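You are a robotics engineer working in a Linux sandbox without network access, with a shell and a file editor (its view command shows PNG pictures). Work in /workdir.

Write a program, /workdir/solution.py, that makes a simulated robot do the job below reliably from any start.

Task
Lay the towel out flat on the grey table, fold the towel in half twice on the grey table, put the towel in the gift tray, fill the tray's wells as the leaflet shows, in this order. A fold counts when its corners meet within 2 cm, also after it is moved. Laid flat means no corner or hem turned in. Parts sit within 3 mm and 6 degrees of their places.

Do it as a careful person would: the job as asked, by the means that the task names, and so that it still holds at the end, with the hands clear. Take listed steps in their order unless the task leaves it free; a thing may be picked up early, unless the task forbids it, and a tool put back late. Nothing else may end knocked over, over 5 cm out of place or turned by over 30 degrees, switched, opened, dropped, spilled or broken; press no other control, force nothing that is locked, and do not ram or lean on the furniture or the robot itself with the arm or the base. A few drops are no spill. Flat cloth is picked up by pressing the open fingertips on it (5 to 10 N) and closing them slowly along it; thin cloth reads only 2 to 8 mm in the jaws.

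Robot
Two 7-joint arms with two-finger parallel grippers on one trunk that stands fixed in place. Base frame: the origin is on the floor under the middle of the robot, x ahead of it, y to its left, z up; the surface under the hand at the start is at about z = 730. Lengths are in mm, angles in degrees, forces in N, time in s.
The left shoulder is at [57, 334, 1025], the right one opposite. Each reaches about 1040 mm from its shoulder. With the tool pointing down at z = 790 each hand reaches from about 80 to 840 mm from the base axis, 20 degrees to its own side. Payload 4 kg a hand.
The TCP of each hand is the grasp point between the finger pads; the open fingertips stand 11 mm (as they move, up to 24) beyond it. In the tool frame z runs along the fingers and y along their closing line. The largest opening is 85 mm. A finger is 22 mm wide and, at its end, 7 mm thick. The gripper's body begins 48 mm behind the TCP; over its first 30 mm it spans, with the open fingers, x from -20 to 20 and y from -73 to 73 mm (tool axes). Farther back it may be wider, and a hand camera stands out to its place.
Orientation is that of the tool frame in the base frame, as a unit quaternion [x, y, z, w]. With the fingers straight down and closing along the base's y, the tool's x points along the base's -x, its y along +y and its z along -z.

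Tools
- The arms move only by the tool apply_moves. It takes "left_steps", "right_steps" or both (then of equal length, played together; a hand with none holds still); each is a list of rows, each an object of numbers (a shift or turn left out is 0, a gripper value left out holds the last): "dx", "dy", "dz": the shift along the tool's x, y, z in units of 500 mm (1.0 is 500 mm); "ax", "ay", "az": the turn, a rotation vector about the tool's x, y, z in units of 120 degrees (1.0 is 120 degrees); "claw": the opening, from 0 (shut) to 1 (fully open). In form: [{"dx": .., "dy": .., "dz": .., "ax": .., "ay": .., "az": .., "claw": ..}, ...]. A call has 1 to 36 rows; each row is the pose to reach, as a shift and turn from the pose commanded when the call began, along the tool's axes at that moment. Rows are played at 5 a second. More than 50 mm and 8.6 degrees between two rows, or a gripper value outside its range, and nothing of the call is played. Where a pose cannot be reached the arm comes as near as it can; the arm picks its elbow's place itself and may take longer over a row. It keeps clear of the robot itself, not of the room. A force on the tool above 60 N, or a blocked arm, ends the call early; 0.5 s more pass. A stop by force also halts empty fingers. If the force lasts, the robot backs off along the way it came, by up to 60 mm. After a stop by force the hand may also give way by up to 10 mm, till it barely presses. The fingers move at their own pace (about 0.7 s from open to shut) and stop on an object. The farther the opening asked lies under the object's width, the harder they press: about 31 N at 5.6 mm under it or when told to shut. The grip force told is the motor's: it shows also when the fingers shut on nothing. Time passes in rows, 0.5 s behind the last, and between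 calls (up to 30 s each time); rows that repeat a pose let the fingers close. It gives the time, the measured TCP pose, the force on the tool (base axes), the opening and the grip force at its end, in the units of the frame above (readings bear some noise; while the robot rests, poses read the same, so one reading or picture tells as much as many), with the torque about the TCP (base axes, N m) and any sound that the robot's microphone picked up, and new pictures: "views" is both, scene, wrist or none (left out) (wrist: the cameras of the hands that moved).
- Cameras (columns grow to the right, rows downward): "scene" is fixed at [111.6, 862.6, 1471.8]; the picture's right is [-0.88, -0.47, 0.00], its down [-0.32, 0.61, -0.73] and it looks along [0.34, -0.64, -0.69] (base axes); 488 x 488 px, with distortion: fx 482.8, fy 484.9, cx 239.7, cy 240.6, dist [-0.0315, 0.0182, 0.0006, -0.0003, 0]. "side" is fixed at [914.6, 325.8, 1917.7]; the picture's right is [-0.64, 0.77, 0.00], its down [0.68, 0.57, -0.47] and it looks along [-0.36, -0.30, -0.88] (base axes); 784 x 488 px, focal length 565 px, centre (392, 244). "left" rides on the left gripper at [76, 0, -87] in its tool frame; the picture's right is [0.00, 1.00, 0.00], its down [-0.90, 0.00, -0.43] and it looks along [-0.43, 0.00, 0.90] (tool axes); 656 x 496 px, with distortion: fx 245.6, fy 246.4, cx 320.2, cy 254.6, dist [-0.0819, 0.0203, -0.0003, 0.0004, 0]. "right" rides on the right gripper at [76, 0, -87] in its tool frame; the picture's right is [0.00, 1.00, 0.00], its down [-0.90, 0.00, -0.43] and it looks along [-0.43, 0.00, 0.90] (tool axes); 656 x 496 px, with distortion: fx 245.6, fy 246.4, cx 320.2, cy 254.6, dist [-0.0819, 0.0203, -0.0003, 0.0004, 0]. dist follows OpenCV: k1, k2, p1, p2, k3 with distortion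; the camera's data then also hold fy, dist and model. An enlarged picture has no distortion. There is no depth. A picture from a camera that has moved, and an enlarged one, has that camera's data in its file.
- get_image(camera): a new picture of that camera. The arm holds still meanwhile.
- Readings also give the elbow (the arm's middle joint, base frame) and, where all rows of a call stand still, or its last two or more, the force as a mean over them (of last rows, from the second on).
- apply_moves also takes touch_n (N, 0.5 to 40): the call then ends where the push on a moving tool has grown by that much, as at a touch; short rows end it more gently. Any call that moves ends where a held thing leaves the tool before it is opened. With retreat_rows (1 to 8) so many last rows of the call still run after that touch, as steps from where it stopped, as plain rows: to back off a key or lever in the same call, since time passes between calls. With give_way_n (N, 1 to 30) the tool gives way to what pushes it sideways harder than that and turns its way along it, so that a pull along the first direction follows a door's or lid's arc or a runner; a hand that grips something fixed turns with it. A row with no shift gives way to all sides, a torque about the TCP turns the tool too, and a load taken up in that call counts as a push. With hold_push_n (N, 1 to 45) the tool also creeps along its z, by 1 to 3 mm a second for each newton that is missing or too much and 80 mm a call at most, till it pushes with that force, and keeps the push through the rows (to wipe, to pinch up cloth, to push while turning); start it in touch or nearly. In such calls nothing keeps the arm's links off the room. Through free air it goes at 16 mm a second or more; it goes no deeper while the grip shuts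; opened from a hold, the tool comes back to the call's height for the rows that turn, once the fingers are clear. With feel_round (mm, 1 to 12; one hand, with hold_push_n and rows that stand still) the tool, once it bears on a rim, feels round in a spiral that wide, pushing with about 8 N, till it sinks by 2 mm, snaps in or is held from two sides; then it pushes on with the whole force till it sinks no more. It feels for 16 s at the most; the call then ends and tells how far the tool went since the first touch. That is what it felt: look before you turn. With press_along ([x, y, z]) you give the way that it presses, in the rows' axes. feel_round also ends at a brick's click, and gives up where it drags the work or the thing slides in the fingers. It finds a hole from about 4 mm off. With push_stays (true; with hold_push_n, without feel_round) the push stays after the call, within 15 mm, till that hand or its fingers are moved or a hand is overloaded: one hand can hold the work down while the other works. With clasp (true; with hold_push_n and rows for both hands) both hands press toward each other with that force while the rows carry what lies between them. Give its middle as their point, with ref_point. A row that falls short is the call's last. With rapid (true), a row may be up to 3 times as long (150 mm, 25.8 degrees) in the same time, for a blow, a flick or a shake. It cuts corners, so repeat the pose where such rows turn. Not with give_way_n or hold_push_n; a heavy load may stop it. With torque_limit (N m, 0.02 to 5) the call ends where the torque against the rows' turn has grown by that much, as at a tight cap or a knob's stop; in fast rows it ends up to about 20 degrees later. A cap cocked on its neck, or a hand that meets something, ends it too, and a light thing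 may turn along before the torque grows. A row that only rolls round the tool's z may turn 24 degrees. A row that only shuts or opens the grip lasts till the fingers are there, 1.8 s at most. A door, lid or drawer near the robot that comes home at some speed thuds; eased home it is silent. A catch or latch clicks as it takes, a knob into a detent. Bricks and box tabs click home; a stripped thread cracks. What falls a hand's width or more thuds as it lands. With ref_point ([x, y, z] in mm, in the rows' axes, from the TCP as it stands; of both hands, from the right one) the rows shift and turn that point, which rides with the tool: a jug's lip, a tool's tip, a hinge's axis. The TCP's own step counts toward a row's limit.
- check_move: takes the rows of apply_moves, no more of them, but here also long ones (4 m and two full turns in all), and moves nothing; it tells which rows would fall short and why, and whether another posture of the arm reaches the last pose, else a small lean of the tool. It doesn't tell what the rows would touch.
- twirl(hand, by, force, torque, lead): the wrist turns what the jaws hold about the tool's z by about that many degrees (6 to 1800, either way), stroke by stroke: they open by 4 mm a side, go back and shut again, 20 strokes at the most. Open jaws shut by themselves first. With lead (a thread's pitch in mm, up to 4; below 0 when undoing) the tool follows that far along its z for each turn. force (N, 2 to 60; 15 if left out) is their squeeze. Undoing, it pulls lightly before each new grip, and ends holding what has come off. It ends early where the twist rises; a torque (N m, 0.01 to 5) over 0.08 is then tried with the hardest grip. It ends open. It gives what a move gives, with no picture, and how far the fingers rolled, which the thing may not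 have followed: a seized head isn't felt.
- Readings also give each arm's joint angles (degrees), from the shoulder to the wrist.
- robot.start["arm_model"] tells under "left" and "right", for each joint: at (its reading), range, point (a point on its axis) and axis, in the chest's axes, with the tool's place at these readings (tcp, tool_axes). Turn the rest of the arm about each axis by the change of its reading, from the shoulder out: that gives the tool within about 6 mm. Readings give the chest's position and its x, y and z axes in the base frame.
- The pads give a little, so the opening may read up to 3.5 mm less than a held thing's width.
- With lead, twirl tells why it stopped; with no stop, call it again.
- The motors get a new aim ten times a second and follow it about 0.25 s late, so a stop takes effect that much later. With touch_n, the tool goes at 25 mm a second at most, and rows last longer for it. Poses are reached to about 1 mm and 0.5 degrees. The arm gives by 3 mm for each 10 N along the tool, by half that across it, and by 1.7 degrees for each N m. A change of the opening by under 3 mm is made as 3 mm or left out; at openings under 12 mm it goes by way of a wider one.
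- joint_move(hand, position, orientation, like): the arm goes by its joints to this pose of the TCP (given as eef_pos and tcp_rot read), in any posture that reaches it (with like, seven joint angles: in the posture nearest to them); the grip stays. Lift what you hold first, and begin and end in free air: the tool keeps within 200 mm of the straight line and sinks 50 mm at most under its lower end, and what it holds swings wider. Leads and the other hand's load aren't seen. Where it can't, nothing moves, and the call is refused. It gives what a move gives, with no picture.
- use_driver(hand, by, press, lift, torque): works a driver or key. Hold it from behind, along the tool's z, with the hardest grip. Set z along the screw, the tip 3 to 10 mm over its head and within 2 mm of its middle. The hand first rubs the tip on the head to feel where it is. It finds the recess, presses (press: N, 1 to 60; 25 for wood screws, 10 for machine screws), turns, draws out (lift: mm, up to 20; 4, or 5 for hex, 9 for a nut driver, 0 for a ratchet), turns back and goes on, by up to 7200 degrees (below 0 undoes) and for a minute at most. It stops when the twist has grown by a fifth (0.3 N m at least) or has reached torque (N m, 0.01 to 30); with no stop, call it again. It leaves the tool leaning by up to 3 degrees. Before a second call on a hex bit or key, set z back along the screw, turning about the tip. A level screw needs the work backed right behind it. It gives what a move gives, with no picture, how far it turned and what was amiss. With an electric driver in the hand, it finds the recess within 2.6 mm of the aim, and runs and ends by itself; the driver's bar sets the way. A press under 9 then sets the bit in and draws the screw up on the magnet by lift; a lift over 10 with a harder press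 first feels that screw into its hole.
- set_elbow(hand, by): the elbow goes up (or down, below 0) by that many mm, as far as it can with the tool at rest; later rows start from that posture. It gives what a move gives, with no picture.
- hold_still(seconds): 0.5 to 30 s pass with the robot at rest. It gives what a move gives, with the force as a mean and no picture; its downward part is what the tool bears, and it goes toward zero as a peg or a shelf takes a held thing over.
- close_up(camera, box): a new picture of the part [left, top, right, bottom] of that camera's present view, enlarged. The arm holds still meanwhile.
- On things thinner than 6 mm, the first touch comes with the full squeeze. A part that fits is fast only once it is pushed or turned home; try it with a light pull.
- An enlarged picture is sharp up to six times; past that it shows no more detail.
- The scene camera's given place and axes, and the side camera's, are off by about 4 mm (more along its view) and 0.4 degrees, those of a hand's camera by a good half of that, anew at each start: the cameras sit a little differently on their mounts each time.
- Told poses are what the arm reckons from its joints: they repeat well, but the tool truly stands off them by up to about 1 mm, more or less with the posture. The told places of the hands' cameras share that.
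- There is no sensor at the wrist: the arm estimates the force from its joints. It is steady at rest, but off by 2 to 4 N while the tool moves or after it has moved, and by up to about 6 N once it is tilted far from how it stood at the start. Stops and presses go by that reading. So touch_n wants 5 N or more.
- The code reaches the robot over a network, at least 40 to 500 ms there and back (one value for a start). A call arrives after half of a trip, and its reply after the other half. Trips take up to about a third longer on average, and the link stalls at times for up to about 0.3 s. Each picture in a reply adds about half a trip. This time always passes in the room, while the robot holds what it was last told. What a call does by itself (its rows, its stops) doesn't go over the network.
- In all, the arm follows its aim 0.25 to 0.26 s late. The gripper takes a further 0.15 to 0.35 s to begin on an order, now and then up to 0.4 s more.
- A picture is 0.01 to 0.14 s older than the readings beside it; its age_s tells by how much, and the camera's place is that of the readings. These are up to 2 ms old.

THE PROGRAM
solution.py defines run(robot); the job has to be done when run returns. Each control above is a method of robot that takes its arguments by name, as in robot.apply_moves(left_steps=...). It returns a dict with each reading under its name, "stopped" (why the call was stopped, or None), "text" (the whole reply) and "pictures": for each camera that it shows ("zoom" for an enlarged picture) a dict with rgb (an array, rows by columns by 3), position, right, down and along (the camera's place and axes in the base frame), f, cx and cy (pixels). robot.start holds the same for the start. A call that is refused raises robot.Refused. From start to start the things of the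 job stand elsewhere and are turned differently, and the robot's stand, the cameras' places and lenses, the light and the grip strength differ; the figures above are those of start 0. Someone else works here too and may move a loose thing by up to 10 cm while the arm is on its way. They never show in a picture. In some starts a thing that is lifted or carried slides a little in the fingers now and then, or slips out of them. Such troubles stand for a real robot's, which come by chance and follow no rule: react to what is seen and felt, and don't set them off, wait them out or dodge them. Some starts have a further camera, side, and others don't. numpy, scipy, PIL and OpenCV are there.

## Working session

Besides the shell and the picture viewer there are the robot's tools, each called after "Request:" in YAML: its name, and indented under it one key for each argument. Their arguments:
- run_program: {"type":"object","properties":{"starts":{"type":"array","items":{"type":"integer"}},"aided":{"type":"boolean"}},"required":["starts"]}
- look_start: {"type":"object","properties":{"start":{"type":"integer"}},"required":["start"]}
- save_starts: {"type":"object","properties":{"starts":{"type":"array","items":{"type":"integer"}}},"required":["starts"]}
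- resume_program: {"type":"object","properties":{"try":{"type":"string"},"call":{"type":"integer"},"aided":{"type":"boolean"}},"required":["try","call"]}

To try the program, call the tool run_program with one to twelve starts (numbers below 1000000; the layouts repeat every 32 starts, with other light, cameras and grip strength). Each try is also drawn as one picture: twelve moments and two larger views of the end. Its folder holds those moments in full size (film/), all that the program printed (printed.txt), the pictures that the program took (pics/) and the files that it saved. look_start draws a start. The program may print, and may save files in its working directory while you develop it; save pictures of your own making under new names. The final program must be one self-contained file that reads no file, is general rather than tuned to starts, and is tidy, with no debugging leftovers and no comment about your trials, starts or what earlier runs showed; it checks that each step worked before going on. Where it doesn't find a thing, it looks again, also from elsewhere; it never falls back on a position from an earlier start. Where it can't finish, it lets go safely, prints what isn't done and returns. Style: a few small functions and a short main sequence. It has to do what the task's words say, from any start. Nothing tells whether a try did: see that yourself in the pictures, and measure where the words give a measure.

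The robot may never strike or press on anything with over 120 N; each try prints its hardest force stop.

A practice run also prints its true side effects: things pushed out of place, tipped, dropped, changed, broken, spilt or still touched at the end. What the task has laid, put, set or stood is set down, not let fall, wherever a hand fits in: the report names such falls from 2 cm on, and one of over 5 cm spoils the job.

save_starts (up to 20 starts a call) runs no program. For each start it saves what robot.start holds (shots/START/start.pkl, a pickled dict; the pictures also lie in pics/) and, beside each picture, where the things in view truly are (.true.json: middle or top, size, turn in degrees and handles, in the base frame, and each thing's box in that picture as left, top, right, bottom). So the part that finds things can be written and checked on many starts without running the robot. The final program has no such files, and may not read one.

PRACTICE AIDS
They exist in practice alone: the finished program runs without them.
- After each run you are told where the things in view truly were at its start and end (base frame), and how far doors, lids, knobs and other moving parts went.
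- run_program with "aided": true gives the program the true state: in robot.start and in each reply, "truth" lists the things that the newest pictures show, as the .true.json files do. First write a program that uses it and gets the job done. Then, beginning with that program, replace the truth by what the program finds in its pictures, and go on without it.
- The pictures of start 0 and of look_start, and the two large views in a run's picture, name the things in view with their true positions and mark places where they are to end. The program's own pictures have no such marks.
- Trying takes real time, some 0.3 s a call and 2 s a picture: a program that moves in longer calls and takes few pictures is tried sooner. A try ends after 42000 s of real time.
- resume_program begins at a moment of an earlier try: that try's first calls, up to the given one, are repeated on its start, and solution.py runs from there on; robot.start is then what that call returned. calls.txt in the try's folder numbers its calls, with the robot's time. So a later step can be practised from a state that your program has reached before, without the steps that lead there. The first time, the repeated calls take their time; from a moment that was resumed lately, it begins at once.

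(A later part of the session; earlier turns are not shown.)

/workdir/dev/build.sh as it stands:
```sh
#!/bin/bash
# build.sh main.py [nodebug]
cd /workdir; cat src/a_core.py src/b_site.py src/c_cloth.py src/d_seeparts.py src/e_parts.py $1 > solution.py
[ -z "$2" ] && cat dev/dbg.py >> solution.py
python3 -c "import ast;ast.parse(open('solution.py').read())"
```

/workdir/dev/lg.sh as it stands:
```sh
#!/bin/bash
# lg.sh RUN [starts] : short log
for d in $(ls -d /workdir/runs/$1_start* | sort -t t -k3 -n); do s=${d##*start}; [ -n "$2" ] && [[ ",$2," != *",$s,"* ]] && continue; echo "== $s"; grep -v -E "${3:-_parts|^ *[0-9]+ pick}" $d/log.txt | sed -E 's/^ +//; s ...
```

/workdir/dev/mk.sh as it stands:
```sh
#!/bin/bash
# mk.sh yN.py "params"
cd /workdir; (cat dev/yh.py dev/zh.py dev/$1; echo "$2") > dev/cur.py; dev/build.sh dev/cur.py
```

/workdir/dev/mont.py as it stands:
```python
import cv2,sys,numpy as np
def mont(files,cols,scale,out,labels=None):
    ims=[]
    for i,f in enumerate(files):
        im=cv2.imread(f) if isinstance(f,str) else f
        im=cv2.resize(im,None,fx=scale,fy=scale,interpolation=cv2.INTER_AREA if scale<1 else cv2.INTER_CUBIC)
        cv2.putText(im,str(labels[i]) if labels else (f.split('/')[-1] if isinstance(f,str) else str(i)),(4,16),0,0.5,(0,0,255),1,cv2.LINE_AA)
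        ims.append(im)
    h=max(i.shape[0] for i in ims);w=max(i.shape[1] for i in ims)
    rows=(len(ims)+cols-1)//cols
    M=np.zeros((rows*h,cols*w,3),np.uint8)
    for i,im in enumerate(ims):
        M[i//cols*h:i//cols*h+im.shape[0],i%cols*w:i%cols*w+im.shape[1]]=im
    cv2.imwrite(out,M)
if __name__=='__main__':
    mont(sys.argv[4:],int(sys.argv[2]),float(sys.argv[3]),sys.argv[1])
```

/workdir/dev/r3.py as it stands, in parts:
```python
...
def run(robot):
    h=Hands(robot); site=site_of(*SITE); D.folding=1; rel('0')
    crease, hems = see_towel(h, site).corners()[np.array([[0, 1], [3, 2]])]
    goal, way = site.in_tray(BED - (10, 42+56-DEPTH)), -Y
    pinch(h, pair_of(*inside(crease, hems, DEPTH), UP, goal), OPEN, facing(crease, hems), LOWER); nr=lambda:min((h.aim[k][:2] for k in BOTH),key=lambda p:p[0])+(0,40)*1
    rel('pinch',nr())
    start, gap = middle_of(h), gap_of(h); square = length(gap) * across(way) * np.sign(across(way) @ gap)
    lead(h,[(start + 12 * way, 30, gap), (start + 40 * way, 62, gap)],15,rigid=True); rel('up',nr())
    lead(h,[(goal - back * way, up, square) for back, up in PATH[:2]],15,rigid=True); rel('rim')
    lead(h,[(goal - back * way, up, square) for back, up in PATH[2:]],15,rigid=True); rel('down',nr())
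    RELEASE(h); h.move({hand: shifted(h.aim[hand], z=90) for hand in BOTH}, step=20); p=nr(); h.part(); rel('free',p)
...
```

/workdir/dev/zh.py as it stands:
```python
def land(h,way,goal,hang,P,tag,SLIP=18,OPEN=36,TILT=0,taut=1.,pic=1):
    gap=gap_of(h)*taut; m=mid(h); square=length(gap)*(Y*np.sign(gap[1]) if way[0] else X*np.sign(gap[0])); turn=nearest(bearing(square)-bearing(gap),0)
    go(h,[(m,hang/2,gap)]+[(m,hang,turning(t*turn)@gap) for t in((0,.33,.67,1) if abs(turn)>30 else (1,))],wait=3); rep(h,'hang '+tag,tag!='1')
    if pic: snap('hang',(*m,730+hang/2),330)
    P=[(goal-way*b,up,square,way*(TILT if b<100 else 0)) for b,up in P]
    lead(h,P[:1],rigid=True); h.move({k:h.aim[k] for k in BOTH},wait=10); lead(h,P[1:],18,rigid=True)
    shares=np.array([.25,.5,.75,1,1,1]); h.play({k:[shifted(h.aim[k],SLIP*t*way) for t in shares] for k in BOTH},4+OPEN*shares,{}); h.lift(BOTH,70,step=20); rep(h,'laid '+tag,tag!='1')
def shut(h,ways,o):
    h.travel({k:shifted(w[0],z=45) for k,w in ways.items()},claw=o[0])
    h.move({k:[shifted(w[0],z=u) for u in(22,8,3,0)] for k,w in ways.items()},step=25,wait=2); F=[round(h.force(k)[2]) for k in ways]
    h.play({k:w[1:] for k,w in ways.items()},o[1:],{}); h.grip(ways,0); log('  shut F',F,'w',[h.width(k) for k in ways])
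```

```bash
cd /workdir; dev/lg.sh 140; python3 dev/mont.py m.jpg 4 .75 $(ls runs/140_start74/s*.jpg | grep -v towel)
```

```text
== 74
338 0 62,-148,14 0,-7,5 -1,2,1 0,0,0 | from hand 523 max 163 w 85.2 85.2
341 s01 0.26 [209,147,207,150] blunt 2 open 0.26 47,-110 -15,31 -16,40 -15,38 max 163
357 pinch l(389,38) w 9.6 r(567,39) w 10.0
357 pinch 63,-120,48 1,-6,5 -1,2,1 0,0,0 | from hand 93 max 145 w 9.6 10.0
359 up 78,-70,102 5,-8,5 -1,1,1 0,0,0 | from hand 63 max 146 w 9.2 6.0
364 rim 78,-82,97 5,-2,13 -1,3,1 0,0,0 | from hand 79 max 150 w 9.2 6.0
367 down 78,-79,49 6,-9,6 0,2,2 0,0,0 | from hand 98 max 121 w 8.8 6.0
373 free 2,-23,9 6,-9,6 0,2,2 0,0,0 | from hand 9 max 26 w 70.4 70.0
373 END real 751
```

View /workdir/m.jpg

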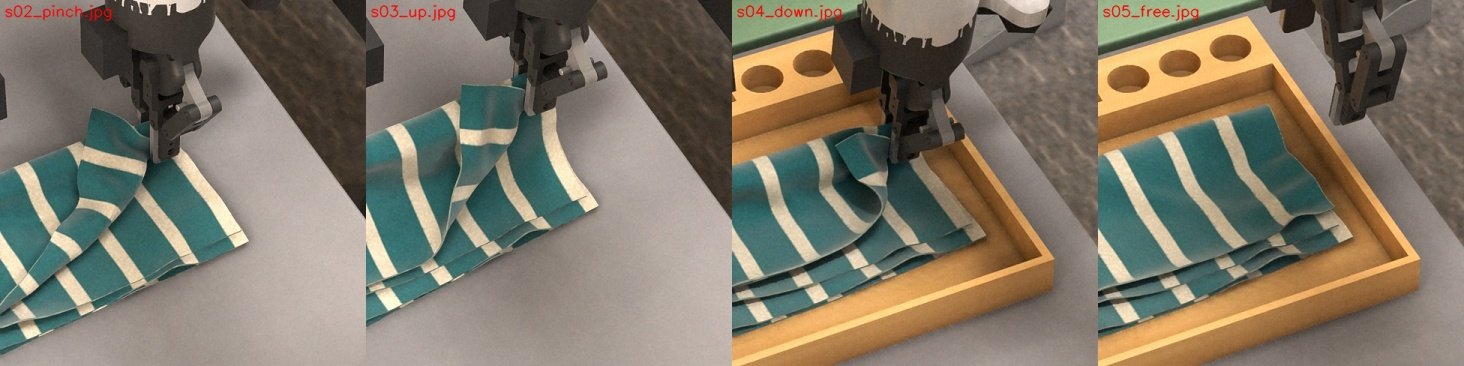

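```bash
cd /workdir; dev/mk.sh r3.py "SITE=(375,-475)"
```

```text
(no output)
```

Request:
resume_program:
  try: "139_start82"
  call: 235
  aided: true

```text
start 82: the program ran to its end; ended at 549 s after 25 calls; force stops 0; side effects: none; picture: runs/141_start82/film.png
truly, at the start (base frame, mm): towel middle [403.0, -114.0, 753.0], its own corners [[364.0, -22.0, 731.0], [364.0, -145.0, 731.0], [377.0, -246.0, 748.0], [490.0, -91.0, 731.0]], 19% lying open; grey table top [515.0, -145.0, 730.0], turned -90.0 degrees; gift tray top [375.0, -449.0, 735.0], turned -90.0 degrees; cedar block middle [251.0, 187.0, 752.0], turned 45.0 degrees; cedar block middle [484.0, 92.0, 752.0], turned -65.0 degrees; soap bar middle [550.0, 121.0, 752.0], turned 113.0 degrees; teal mending spool middle [343.0, 165.0, 753.0], turned 164.0 degrees; yellow mending spool middle [469.0, 266.0, 753.0], turned -75.0 degrees; cream mending spool middle [239.0, 10.0, 753.0], turned -137.0 degrees; gift tray leaflet middle [706.0, -390.0, 863.0], turned -87.0 degrees; gift tray middle [375.0, -475.0, 745.0], turned -90.0 degrees
truly, at the end (base frame, mm): towel middle [370.0, -453.0, 740.0], its own corners [[299.0, -352.0, 742.0], [288.0, -369.0, 736.0], [282.0, -369.0, 744.0], [278.0, -382.0, 749.0]], 26% lying open; grey table top [515.0, -145.0, 730.0], turned -90.0 degrees; gift tray top [375.0, -449.0, 735.0], turned -90.0 degrees; cedar block middle [626.0, 186.0, 752.0], turned 69.0 degrees; cedar block middle [628.0, 80.0, 752.0], turned -59.0 degrees; soap bar middle [704.0, 109.0, 752.0], turned 119.0 degrees; teal mending spool middle [386.0, 277.0, 753.0], turned 178.0 degrees; yellow mending spool middle [469.0, 266.0, 753.0], turned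 -75.0 degrees; cream mending spool middle [552.0, 261.0, 753.0], turned -90.0 degrees; gift tray middle [375.0, -475.0, 745.0], turned -90.0 degrees; stretcher middle [430.0, -732.0, 747.0], turned 0.0 degrees; loom beam middle [424.0, -790.0, 743.0], turned -90.0 degrees; hand wheel middle [250.0, -760.0, 761.0], turned 90.0 degrees; cross rail middle [430.0, -848.0, 736.0], turned 0.0 degrees; gift tray leaflet middle [706.0, -390.0, 863.0], turned -87.0 degrees; keeper strip middle [430.0, -900.0, 735.0], turned -90.0 degrees
```

```bash
cd /workdir; dev/lg.sh 141; python3 dev/mont.py m.jpg 4 .75 $(ls runs/141_start82/s*.jpg | grep -v towel)
```

```text
== 82
512 0 -4,-7,12 -6,1,9 -1,-1,0 0,0,0 | from hand -119 max 14 w 85.3 40.3
516 s01 0.27 [209,149,214,150] blunt 5 open 0.27 -1,-5 -3,3 2,1 3,2 max 14
531 pinch l(283,-34) w 6.7 r(464,-39) w 6.3
531 pinch -5,-9,13 -5,2,9 -1,-1,0 0,0,0 | from hand 93 max 16 w 6.7 6.3
534 up -10,-13,7 -6,-1,7 -2,-1,0 0,0,0 | from hand 74 max 17 w 6.7 6.3
539 rim -15,-18,23 -12,-11,6 -8,-15,-2 0,0,0 | from hand 98 max 32 w 6.3 6.3
543 down -17,-35,8 -14,-19,2 -8,-18,-6 0,0,0 | from hand 115 max 39 w 4.8 6.3
549 free -21,-30,7 -17,-17,2 -11,-17,-6 0,0,0 | from hand 49 max 37 w 70.3 69.9
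549 END real 849
```

View /workdir/m.jpg

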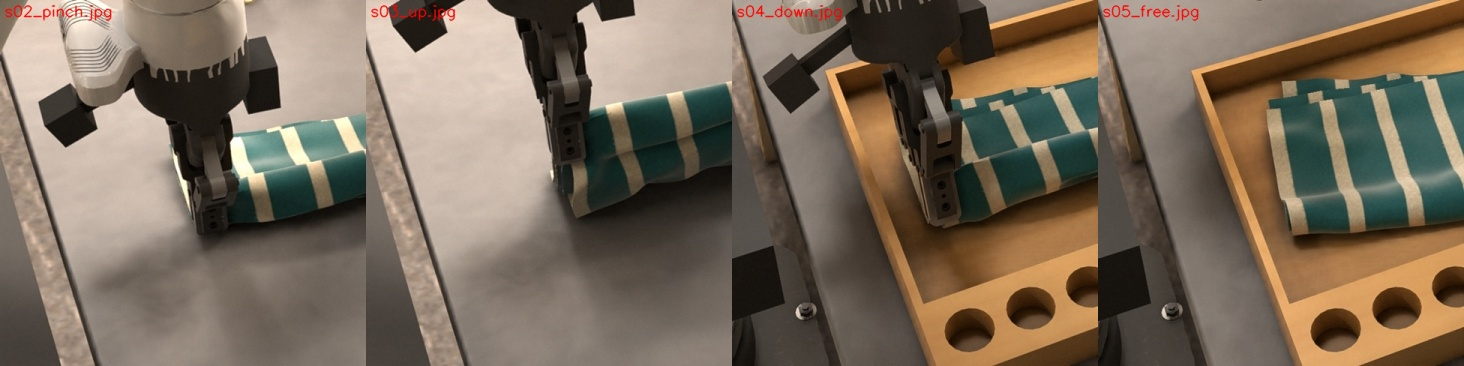

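```bash
cd /workdir; sed -i 's/lead(h,\[(start + 12 \* way, 30, gap), (start + 40 \* way, 62, gap)\],15,rigid=True)/lead(h,[(start + a * way, u, gap) for a,u in RISE],15,rigid=True)/' dev/r3.py; echo "RISE=((12,30),(40,62))" >> dev/r3.py; dev/mk.sh r3.py "SITE=(375,-475); RISE=((12,30),(40,62),(70,110),(80,145)); PATH=((180,145),(120,140),(100,122),(70,108),(45,88),(25,60),(8,30),(0,19))"
```

```text
(no output)
```

Request:
resume_program:
  try: "139_start82"
  call: 235
  aided: true

```text
start 82: the program ran to its end; ended at 551 s after 25 calls; force stops 0; side effects: none; picture: runs/142_start82/film.png
truly, at the start (base frame, mm): towel middle [403.0, -114.0, 753.0], its own corners [[364.0, -22.0, 731.0], [364.0, -145.0, 731.0], [377.0, -246.0, 748.0], [490.0, -91.0, 731.0]], 19% lying open; grey table top [515.0, -145.0, 730.0], turned -90.0 degrees; gift tray top [375.0, -449.0, 735.0], turned -90.0 degrees; cedar block middle [251.0, 187.0, 752.0], turned 45.0 degrees; cedar block middle [484.0, 92.0, 752.0], turned -65.0 degrees; soap bar middle [550.0, 121.0, 752.0], turned 113.0 degrees; teal mending spool middle [343.0, 165.0, 753.0], turned 164.0 degrees; yellow mending spool middle [469.0, 266.0, 753.0], turned -75.0 degrees; cream mending spool middle [239.0, 10.0, 753.0], turned -137.0 degrees; gift tray leaflet middle [706.0, -390.0, 863.0], turned -87.0 degrees; gift tray middle [375.0, -475.0, 745.0], turned -90.0 degrees
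truly, at the end (base frame, mm): towel middle [367.0, -469.0, 740.0], its own corners [[299.0, -367.0, 739.0], [281.0, -388.0, 736.0], [275.0, -388.0, 740.0], [266.0, -409.0, 747.0]], 26% lying open; grey table top [515.0, -145.0, 730.0], turned -90.0 degrees; gift tray top [375.0, -449.0, 735.0], turned -90.0 degrees; cedar block middle [626.0, 186.0, 752.0], turned 69.0 degrees; cedar block middle [628.0, 80.0, 752.0], turned -59.0 degrees; soap bar middle [704.0, 109.0, 752.0], turned 119.0 degrees; teal mending spool middle [386.0, 277.0, 753.0], turned 178.0 degrees; yellow mending spool middle [469.0, 266.0, 753.0], turned -75.0 degrees; cream mending spool middle [552.0, 261.0, 753.0], turned -90.0 degrees; gift tray middle [375.0, -475.0, 745.0], turned -90.0 degrees; stretcher middle [430.0, -732.0, 747.0], turned 0.0 degrees; loom beam middle [424.0, -790.0, 743.0], turned -90.0 degrees; hand wheel middle [250.0, -760.0, 761.0], turned 90.0 degrees; cross rail middle [430.0, -848.0, 736.0], turned 0.0 degrees; gift tray leaflet middle [706.0, -390.0, 863.0], turned -87.0 degrees; keeper strip middle [430.0, -900.0, 735.0], turned -90.0 degrees
```

```bash
cd /workdir; dev/lg.sh 142; python3 dev/mont.py m.jpg 4 .75 $(ls runs/142_start82/s*.jpg | grep -v towel)
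```

```text
== 82
512 0 -4,-7,12 -6,1,9 -1,-1,0 0,0,0 | from hand -119 max 14 w 85.3 40.3
515 s01 0.27 [210,148,214,150] blunt 4 open 0.27 -1,-5 -3,3 2,1 3,2 max 14
531 pinch l(283,-34) w 7.1 r(464,-39) w 6.3
531 pinch -5,-9,14 -6,1,9 -1,-1,1 0,0,0 | from hand 93 max 17 w 7.1 6.3
536 up -24,11,48 -20,15,33 -15,-9,27 0,0,0 | from hand 3 max 54 w 6.7 6.3
540 rim -24,1,44 -20,3,29 -16,-16,23 0,0,0 | from hand 18 max 50 w 6.7 6.3
544 down -26,-52,10 -20,-26,3 -14,-24,-3 0,0,0 | from hand 101 max 58 w 6.1 6.3
551 free -33,-42,8 -24,-21,1 -18,-21,-3 0,0,0 | from hand 34 max 54 w 70.3 70.3
551 END real 132
```

View /workdir/m.jpg

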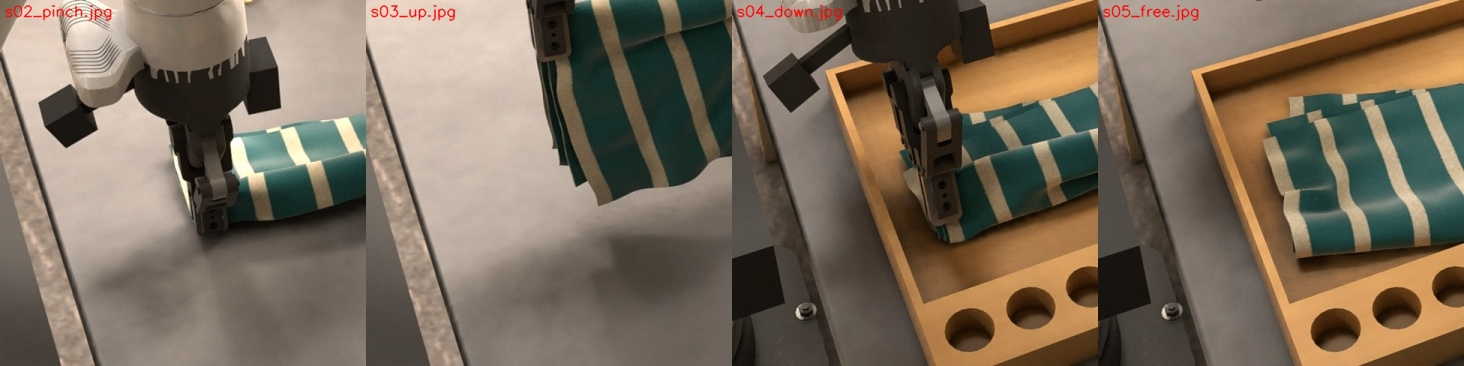

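```bash
cd /workdir; ls; wc -l src/*; cat src/a_core.py
```

```text
dev
m.jpg
pics
runs
shots
solution.py
src
start0
  333 src/a_core.py
  118 src/b_site.py
  598 src/c_cloth.py
  143 src/d_seeparts.py
  294 src/e_parts.py
   33 src/f_main.py
 1519 total
"""Lays the towel out, folds it twice, puts it in the gift tray and fills the tray's wells.

Lengths are in mm and angles in degrees, in the base frame. A pose is the array
[x, y, z, yaw, lean along x, lean along y] of a hand whose fingers point down; its
place is that of the shut fingertips.
"""
import itertools

import cv2
import numpy as np
from scipy import ndimage, optimize
from scipy.spatial.transform import Rotation

BOTH = ("left", "right")
OTHER = {"left": "right", "right": "left"}
SIDE = {"left": 1, "right": -1}
SHOULDER = {"left": np.array([57, 334, 1025]), "right": np.array([57, -334, 1025])}
REACH = (265, 722)           # from the shoulder to the wrist's middle
UPPER_ARM, FOREARM, WRIST_BEND = 420, 314, 113
TIP = 24.5                   # from the TCP to the shut fingertips
WRIST = 310 + TIP            # from the wrist's middle to the shut fingertips
CAMERA = (76, 87 + TIP)      # a hand's camera stands this far beside and behind them
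FINGER = ((13, (41, 52), 100), (15, (41, 72), 62), (21, (41, 76), 45))   # half width, y span, z from the camera
ELBOW_UP = [0, 20, 0, 80, 0, 80, 0]
TABLE = 730
X, Y = np.array([1., 0.]), np.array([0., 1.])


class Failed(Exception):
    """A step did not work out."""


# ---------------------------------------------------------------- geometry

def unit(v):
    return np.asarray(v, float) / max(np.linalg.norm(v), 1e-9)


def length(v):
    return np.linalg.norm(v, axis=-1)


def heading(angle):
    return np.array([np.cos(np.radians(angle)), np.sin(np.radians(angle))])


def bearing(v):
    return np.degrees(np.arctan2(v[1], v[0]))


def across(v):
    return np.array([-v[1], v[0]])


def turning(angle):
    return np.array([heading(angle), heading(angle + 90)]).T


def nearest(angle, to, period=360):
    """The angle, less whole periods, that is nearest to another."""
    return to + (angle - to + period / 2) % period - period / 2


def pose(xy, z, yaw=0., lean=(0., 0.)):
    return np.array([xy[0], xy[1], z, yaw, lean[0], lean[1]], float)


def shifted(p, xy=(0, 0), z=0):
    return p + pose(xy, z)


def leaning(lean):
    return Rotation.from_rotvec([lean[1], -lean[0], 0], degrees=True)


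def axes(p):
    """The tool's x, y and z at a pose, as columns."""
    turn = leaning(p[4:]) * Rotation.from_euler("z", p[3], degrees=True)
    return turn.as_matrix() @ np.diag([-1., 1., -1.])


def reaches(hand, p):
    """Whether the arm gets to a pose with its elbow up and its wrist not bent to the limit."""
    wrist = p[:3] - WRIST * axes(p)[:, 2] - SHOULDER[hand]
    out, far = length(wrist[:2]), length(wrist)
    if out < REACH[0] or far > REACH[1]:
        return False
    slope = np.arctan2(wrist[2], out) - np.arccos((FOREARM ** 2 + far ** 2 - UPPER_ARM ** 2) / (2 * FOREARM * far))
    return np.append(np.cos(slope) * unit(wrist[:2]), np.sin(slope)) @ axes(p)[:, 2] > np.cos(np.radians(WRIST_BEND))


def in_reach(hand, p, way=None):
    """The pose, leaning no more than the arm needs to get there (along a given way, or radially)."""
    way = unit(p[:2] - SHOULDER[hand][:2]) if way is None else way
    leans = (p + pose((0, 0), 0, 0, way * angle) for angle in sorted(range(-44, 45, 2), key=abs))
    return next((q for q in leans if reaches(hand, q)), p)


def easy_yaw(hand, xy):
    """The yaw in the middle of the wrist's range, with the camera facing away from the shoulder."""
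    return bearing(np.subtract(xy[:2], SHOULDER[hand][:2])) + 180 * SIDE[hand]


def maximise(score, start, step):
    options = {"initial_simplex": np.vstack([start, start + step * np.eye(len(start))]), "xatol": .02, "maxfev": 400}
    return optimize.minimize(lambda v: -score(v), start, method="Nelder-Mead", options=options).x


# ---------------------------------------------------------------- pictures

def project(cam, points):
    """Pixels of points in a picture."""
    v = np.asarray(points, float) - cam["position"]
    depth = np.maximum(v @ cam["along"], 1)
    x, y = v @ cam["right"] / depth, v @ cam["down"] / depth
    k1, k2 = cam.get("dist", (0, 0))[:2]
    r2 = x * x + y * y
    gain = 1 + k1 * r2 + k2 * r2 * r2
    return np.stack([cam["cx"] + cam["f"] * gain * x, cam["cy"] + cam.get("fy", cam["f"]) * gain * y], -1)


def shades(cam, image, xy, z):
    """Values of an image made from a picture, at places on a level plane."""
    pixel = project(cam, np.column_stack([xy, np.broadcast_to(z, len(xy))]))
    return ndimage.map_coordinates(image, pixel.T[::-1], order=1, mode="nearest")


def past_fingers(cam):
    """The pixels of a hand's picture that its open fingers leave free."""
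    free = np.ones(cam["rgb"].shape[:2], np.uint8)
    tool = np.array([[0, -.9, -.43], [1, 0, 0], [0, -.43, .9]]) @ [cam["right"], cam["down"], cam["along"]]
    for side in (1, -1):
        finger = [(x * half - CAMERA[0], y * side, z) for half, ys, z in FINGER for x in (1, -1) for y in ys]
        cv2.fillConvexPoly(free, cv2.convexHull(project(cam, cam["position"] + finger @ tool).astype(np.int32)), 0)
    return free


class Plan:
    """A picture as seen from straight above on a level plane; columns run along x, rows along y."""

    def __init__(self, cam, low, high, z, scale=1.):
        self.cam, self.low, self.z, self.scale = cam, np.asarray(low, float), z, scale
        x, y = np.meshgrid(*(np.arange(a, b, 1 / scale) for a, b in zip(low, high)))
        self.xy = np.dstack([x, y])
        pixel = project(cam, np.dstack([x, y, np.full_like(x, z)])).astype(np.float32)
        self.rgb = cv2.remap(cam["rgb"], pixel, None, cv2.INTER_LINEAR, borderMode=cv2.BORDER_REPLICATE)
        self.seen = cv2.remap(past_fingers(cam), pixel, None, cv2.INTER_NEAREST) > 0

    def places(self, pixels):
        return self.low + np.reshape(pixels, (-1, 2)) / self.scale

    def shows_whole(self, patch):
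        return not (morph(np.pad(patch, 1), cv2.MORPH_DILATE, 2) & ~np.pad(self.seen, 1)).any()

    def at(self, image, xy):
        """Values of an image of this plan at places."""
        pixel = (np.asarray(xy) - self.low) * self.scale
        return ndimage.map_coordinates(image.astype(np.float32), [pixel[..., 1], pixel[..., 0]], order=1)


def tints(rgb, grey=None):
    """Log brightness, and the log of red and blue over green, all against the table's grey."""
    r, g, b = np.moveaxis(np.log(blurred(rgb, .8) + 6), -1, 0)
    maps = np.array([g, r - g, b - g])
    if grey is None:
        grey = (abs(maps[1]) < .3) & (abs(maps[2]) < .3) & (g > np.log(50))
    return maps - np.median(maps[:, grey], axis=1)[:, None, None]


def blurred(image, sigma):
    return cv2.GaussianBlur(image.astype(np.float32), (0, 0), sigma)


def disc(radius):
    return cv2.getStructuringElement(cv2.MORPH_ELLIPSE, (2 * int(radius) + 1,) * 2)


def morph(image, operation, radius):
    if image.dtype == bool:
        return cv2.morphologyEx(image.astype(np.uint8), operation, disc(radius)) > 0
    return cv2.morphologyEx(image, operation, disc(radius))


def blobs(mask, least=1):
    """The connected patches of a mask, largest first."""
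    count, labels, stats, _ = cv2.connectedComponentsWithStats(mask.astype(np.uint8))
    order = sorted(range(1, count), key=lambda i: -stats[i, cv2.CC_STAT_AREA])
    return [labels == i for i in order[:12] if stats[i, cv2.CC_STAT_AREA] >= least]


def outline(mask):
    found, _ = cv2.findContours(mask.astype(np.uint8), cv2.RETR_EXTERNAL, cv2.CHAIN_APPROX_NONE)
    return max(found, key=cv2.contourArea)[:, 0]


# ---------------------------------------------------------------- the robot

class Hands:
    """Moves the two hands through poses and takes pictures with their cameras."""

    def __init__(self, robot):
        self.robot, self.now = robot, robot.start
        self.aim, self.lens = {}, {}
        for hand in BOTH:
            wrist_turn = SIDE[hand] * self.now[hand + "_joint angles"][6]
            self.aim[hand] = self.measured(hand, easy_yaw(hand, self.now[hand + "_eef_pos"]) - wrist_turn)

    def untwist(self):
        """Brings arms whose shoulders have wound backward into the usual posture."""
        for hand in BOTH:
            swing, bend = self.now[hand + "_joint angles"][:2]
            if bend < 0 or abs(swing) > 110:
                self.lift([hand], max(1, TABLE + 340 - self.aim[hand][2]))
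                place = [400, float(np.clip(self.aim[hand][1] * SIDE[hand], 300, 650) * SIDE[hand]), TABLE + 380]
                try:
                    self.now = self.robot.joint_move(hand=hand, position=place, orientation=[1, 0, 0, 0], like=ELBOW_UP)
                except self.robot.Refused as refusal:
                    print(f"The {hand} arm keeps its posture: {refusal}")
                self.aim[hand] = self.measured(hand, 180 * SIDE[hand])

    def measured(self, hand, near_yaw):
        turn = Rotation.from_quat(self.now[hand + "_tcp_rot"])
        z = turn.apply([0, 0, 1])
        lean = unit(z[:2]) * np.degrees(np.arccos(np.clip(-z[2], -1, 1)))
        yaw = bearing((leaning(lean).inv() * turn).apply([-1, 0, 0]))
        return np.array([*(self.now[hand + "_eef_pos"] + TIP * z), nearest(yaw, near_yaw), *lean])

    def width(self, hand):
        return self.now[hand + "_width"]

    def force(self, hand):
        return np.array(self.now[hand + "_contact_force"])

    def move(self, ways, step=45, claw=None, wait=0, **options):
        """Leads hands through their lists of poses in step; returns why they stopped early, or None."""
        ways = {hand: np.vstack([self.aim[hand], way]) for hand, way in ways.items()}
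        rows = {hand: [] for hand in ways}
        for k in range(1, max(map(len, ways.values()), default=0)):
            legs = [way[k] - way[k - 1] for way in ways.values()]
            count = max(max(length(d[:3]) / step, length(d[3:]) / 8) for d in legs)
            for hand, way in ways.items():
                rows[hand] += list(np.linspace(way[k - 1], way[k], max(1, int(np.ceil(count))) + 1)[1:])
        rows = {hand: part + part[-1:] * wait for hand, part in rows.items()}
        for first in range(0, max(map(len, rows.values()), default=0), 36):
            stopped = self.play({hand: part[first:first + 36] for hand, part in rows.items()}, claw, options)
            if stopped:
                return stopped

    def play(self, rows, claw, options):
        steps = {hand + "_steps": [self.row(hand, p, opening) for p, opening in zip(part, np.broadcast_to(claw, len(part)))]
                 for hand, part in rows.items()}
        self.now = self.robot.apply_moves(**steps, **options)
        reached = {hand: self.measured(hand, (self.aim[hand][3] + part[-1][3]) / 2) for hand, part in rows.items()}
        off = [reached[hand] - part[-1] for hand, part in rows.items()]
        short = any(length(d[:3]) > 12 or length(d[3:]) > 4 for d in off)
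        astray = self.now["stopped"] or short or "hold_push_n" in options
        self.aim.update(reached if astray else {hand: part[-1] for hand, part in rows.items()})
        return self.now["stopped"] or ("fell short" if short else None)

    def row(self, hand, p, claw):
        frame = axes(self.aim[hand])
        shift = frame.T @ (p[:3] - self.aim[hand][:3] - TIP * (axes(p) - frame)[:, 2]) / 500
        turn = Rotation.from_matrix(frame.T @ axes(p)).as_rotvec(degrees=True) / 120
        row = dict(zip(("dx", "dy", "dz", "ax", "ay", "az"), map(float, [*shift, *turn])))
        return row if claw is None else {**row, "claw": min(1., float(claw) / 85)}

    def grip(self, which, claw):
        """Opens or shuts the fingers and waits till they stand still."""
        self.move({hand: self.aim[hand] for hand in which}, claw=claw, wait=3)
        for _ in range(3):
            before = [self.width(hand) for hand in which]
            if all(abs(width - claw) < 4 for width in before):
                return
            self.move({hand: self.aim[hand] for hand in which})
            if np.allclose(before, [self.width(hand) for hand in which], atol=.5):
                return

    def lift(self, which, by, **options):
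        return self.move({hand: in_reach(hand, shifted(self.aim[hand], z=by)) for hand in which}, **options)

    def out_of_way(self, hand, y):
        """The goal, if it needs one, that takes the other hand clear of a hand at this y."""
        other = OTHER[hand]
        aside = in_reach(other, pose((380, y + 420 * SIDE[other]), TABLE + 290, 180 * SIDE[other]))
        return {other: aside} if (self.aim[other][1] - y) * SIDE[other] < 380 else {}

    def travel(self, goals, height=TABLE + 110, claw=None):
        """Up to a safe height, over to the goals and down to them; a hand with no goal stands aside."""
        if len(goals) == 1:
            (hand, goal), = goals.items()
            goals = {**goals, **self.out_of_way(hand, goal[1])}
        ways = {}
        for hand, goal in goals.items():
            start = self.aim[hand]
            ways[hand] = [in_reach(hand, shifted(start, z=max(0, height - start[2]))),
                          in_reach(hand, shifted(goal, z=max(0, height - goal[2]))), goal]
        stopped = self.move(ways, claw=claw)
        if stopped and length(self.aim["left"][:2] - self.aim["right"][:2]) < 350:
            self.part()
            return self.move({hand: way[1:] for hand, way in ways.items()}, claw=claw)
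        return stopped

    def part(self):
        """Takes hands that are in each other's way up and toward their own sides."""
        self.move({hand: [shifted(self.aim[hand], z=40), shifted(self.aim[hand], 90 * SIDE[hand] * Y, 40)] for hand in BOTH})

    def look(self, hand, low, high, height, z=TABLE, turn=0, aside=0):
        """An enlarged picture of a rectangle from a camera this high above the table."""
        self.untwist()
        yaw = 180 * SIDE[hand] + turn
        xy = np.add(low, high) / 2 + (CAMERA[0] - .15 * height) * heading(yaw) + aside
        self.travel({hand: in_reach(hand, pose(xy, TABLE + height - CAMERA[1], yaw))}, claw=85)
        return self.zoom(hand, low, high, z)

    def picture(self, hand):
        cam = self.robot.get_image(camera=hand)["pictures"][hand]
        self.lens[hand] = cam, self.measured(hand, 0)
        return cam

    def zoom(self, hand, low, high, z):
        """An enlarged picture of a level rectangle."""
        if hand not in self.lens:
            self.picture(hand)
        cam, then = self.lens[hand]
        here = self.measured(hand, 0)
        corners = np.array([[x, y, z] for x in (low[0], high[0]) for y in (low[1], high[1])])
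        pixels = project(cam, (corners - here[:3]) @ axes(here) @ axes(then).T + then[:3])
        size = np.array(cam["rgb"].shape[1::-1])
        half = size * min(.5, max(np.ptp(pixels, axis=0) / size) / 2)
        middle = np.clip((pixels.min(0) + pixels.max(0)) / 2, half, size - half)
        box = [int(v) for v in (*(middle - half), *(middle + half))]
        return self.robot.close_up(camera=hand, box=box)["pictures"]["zoom"]
```

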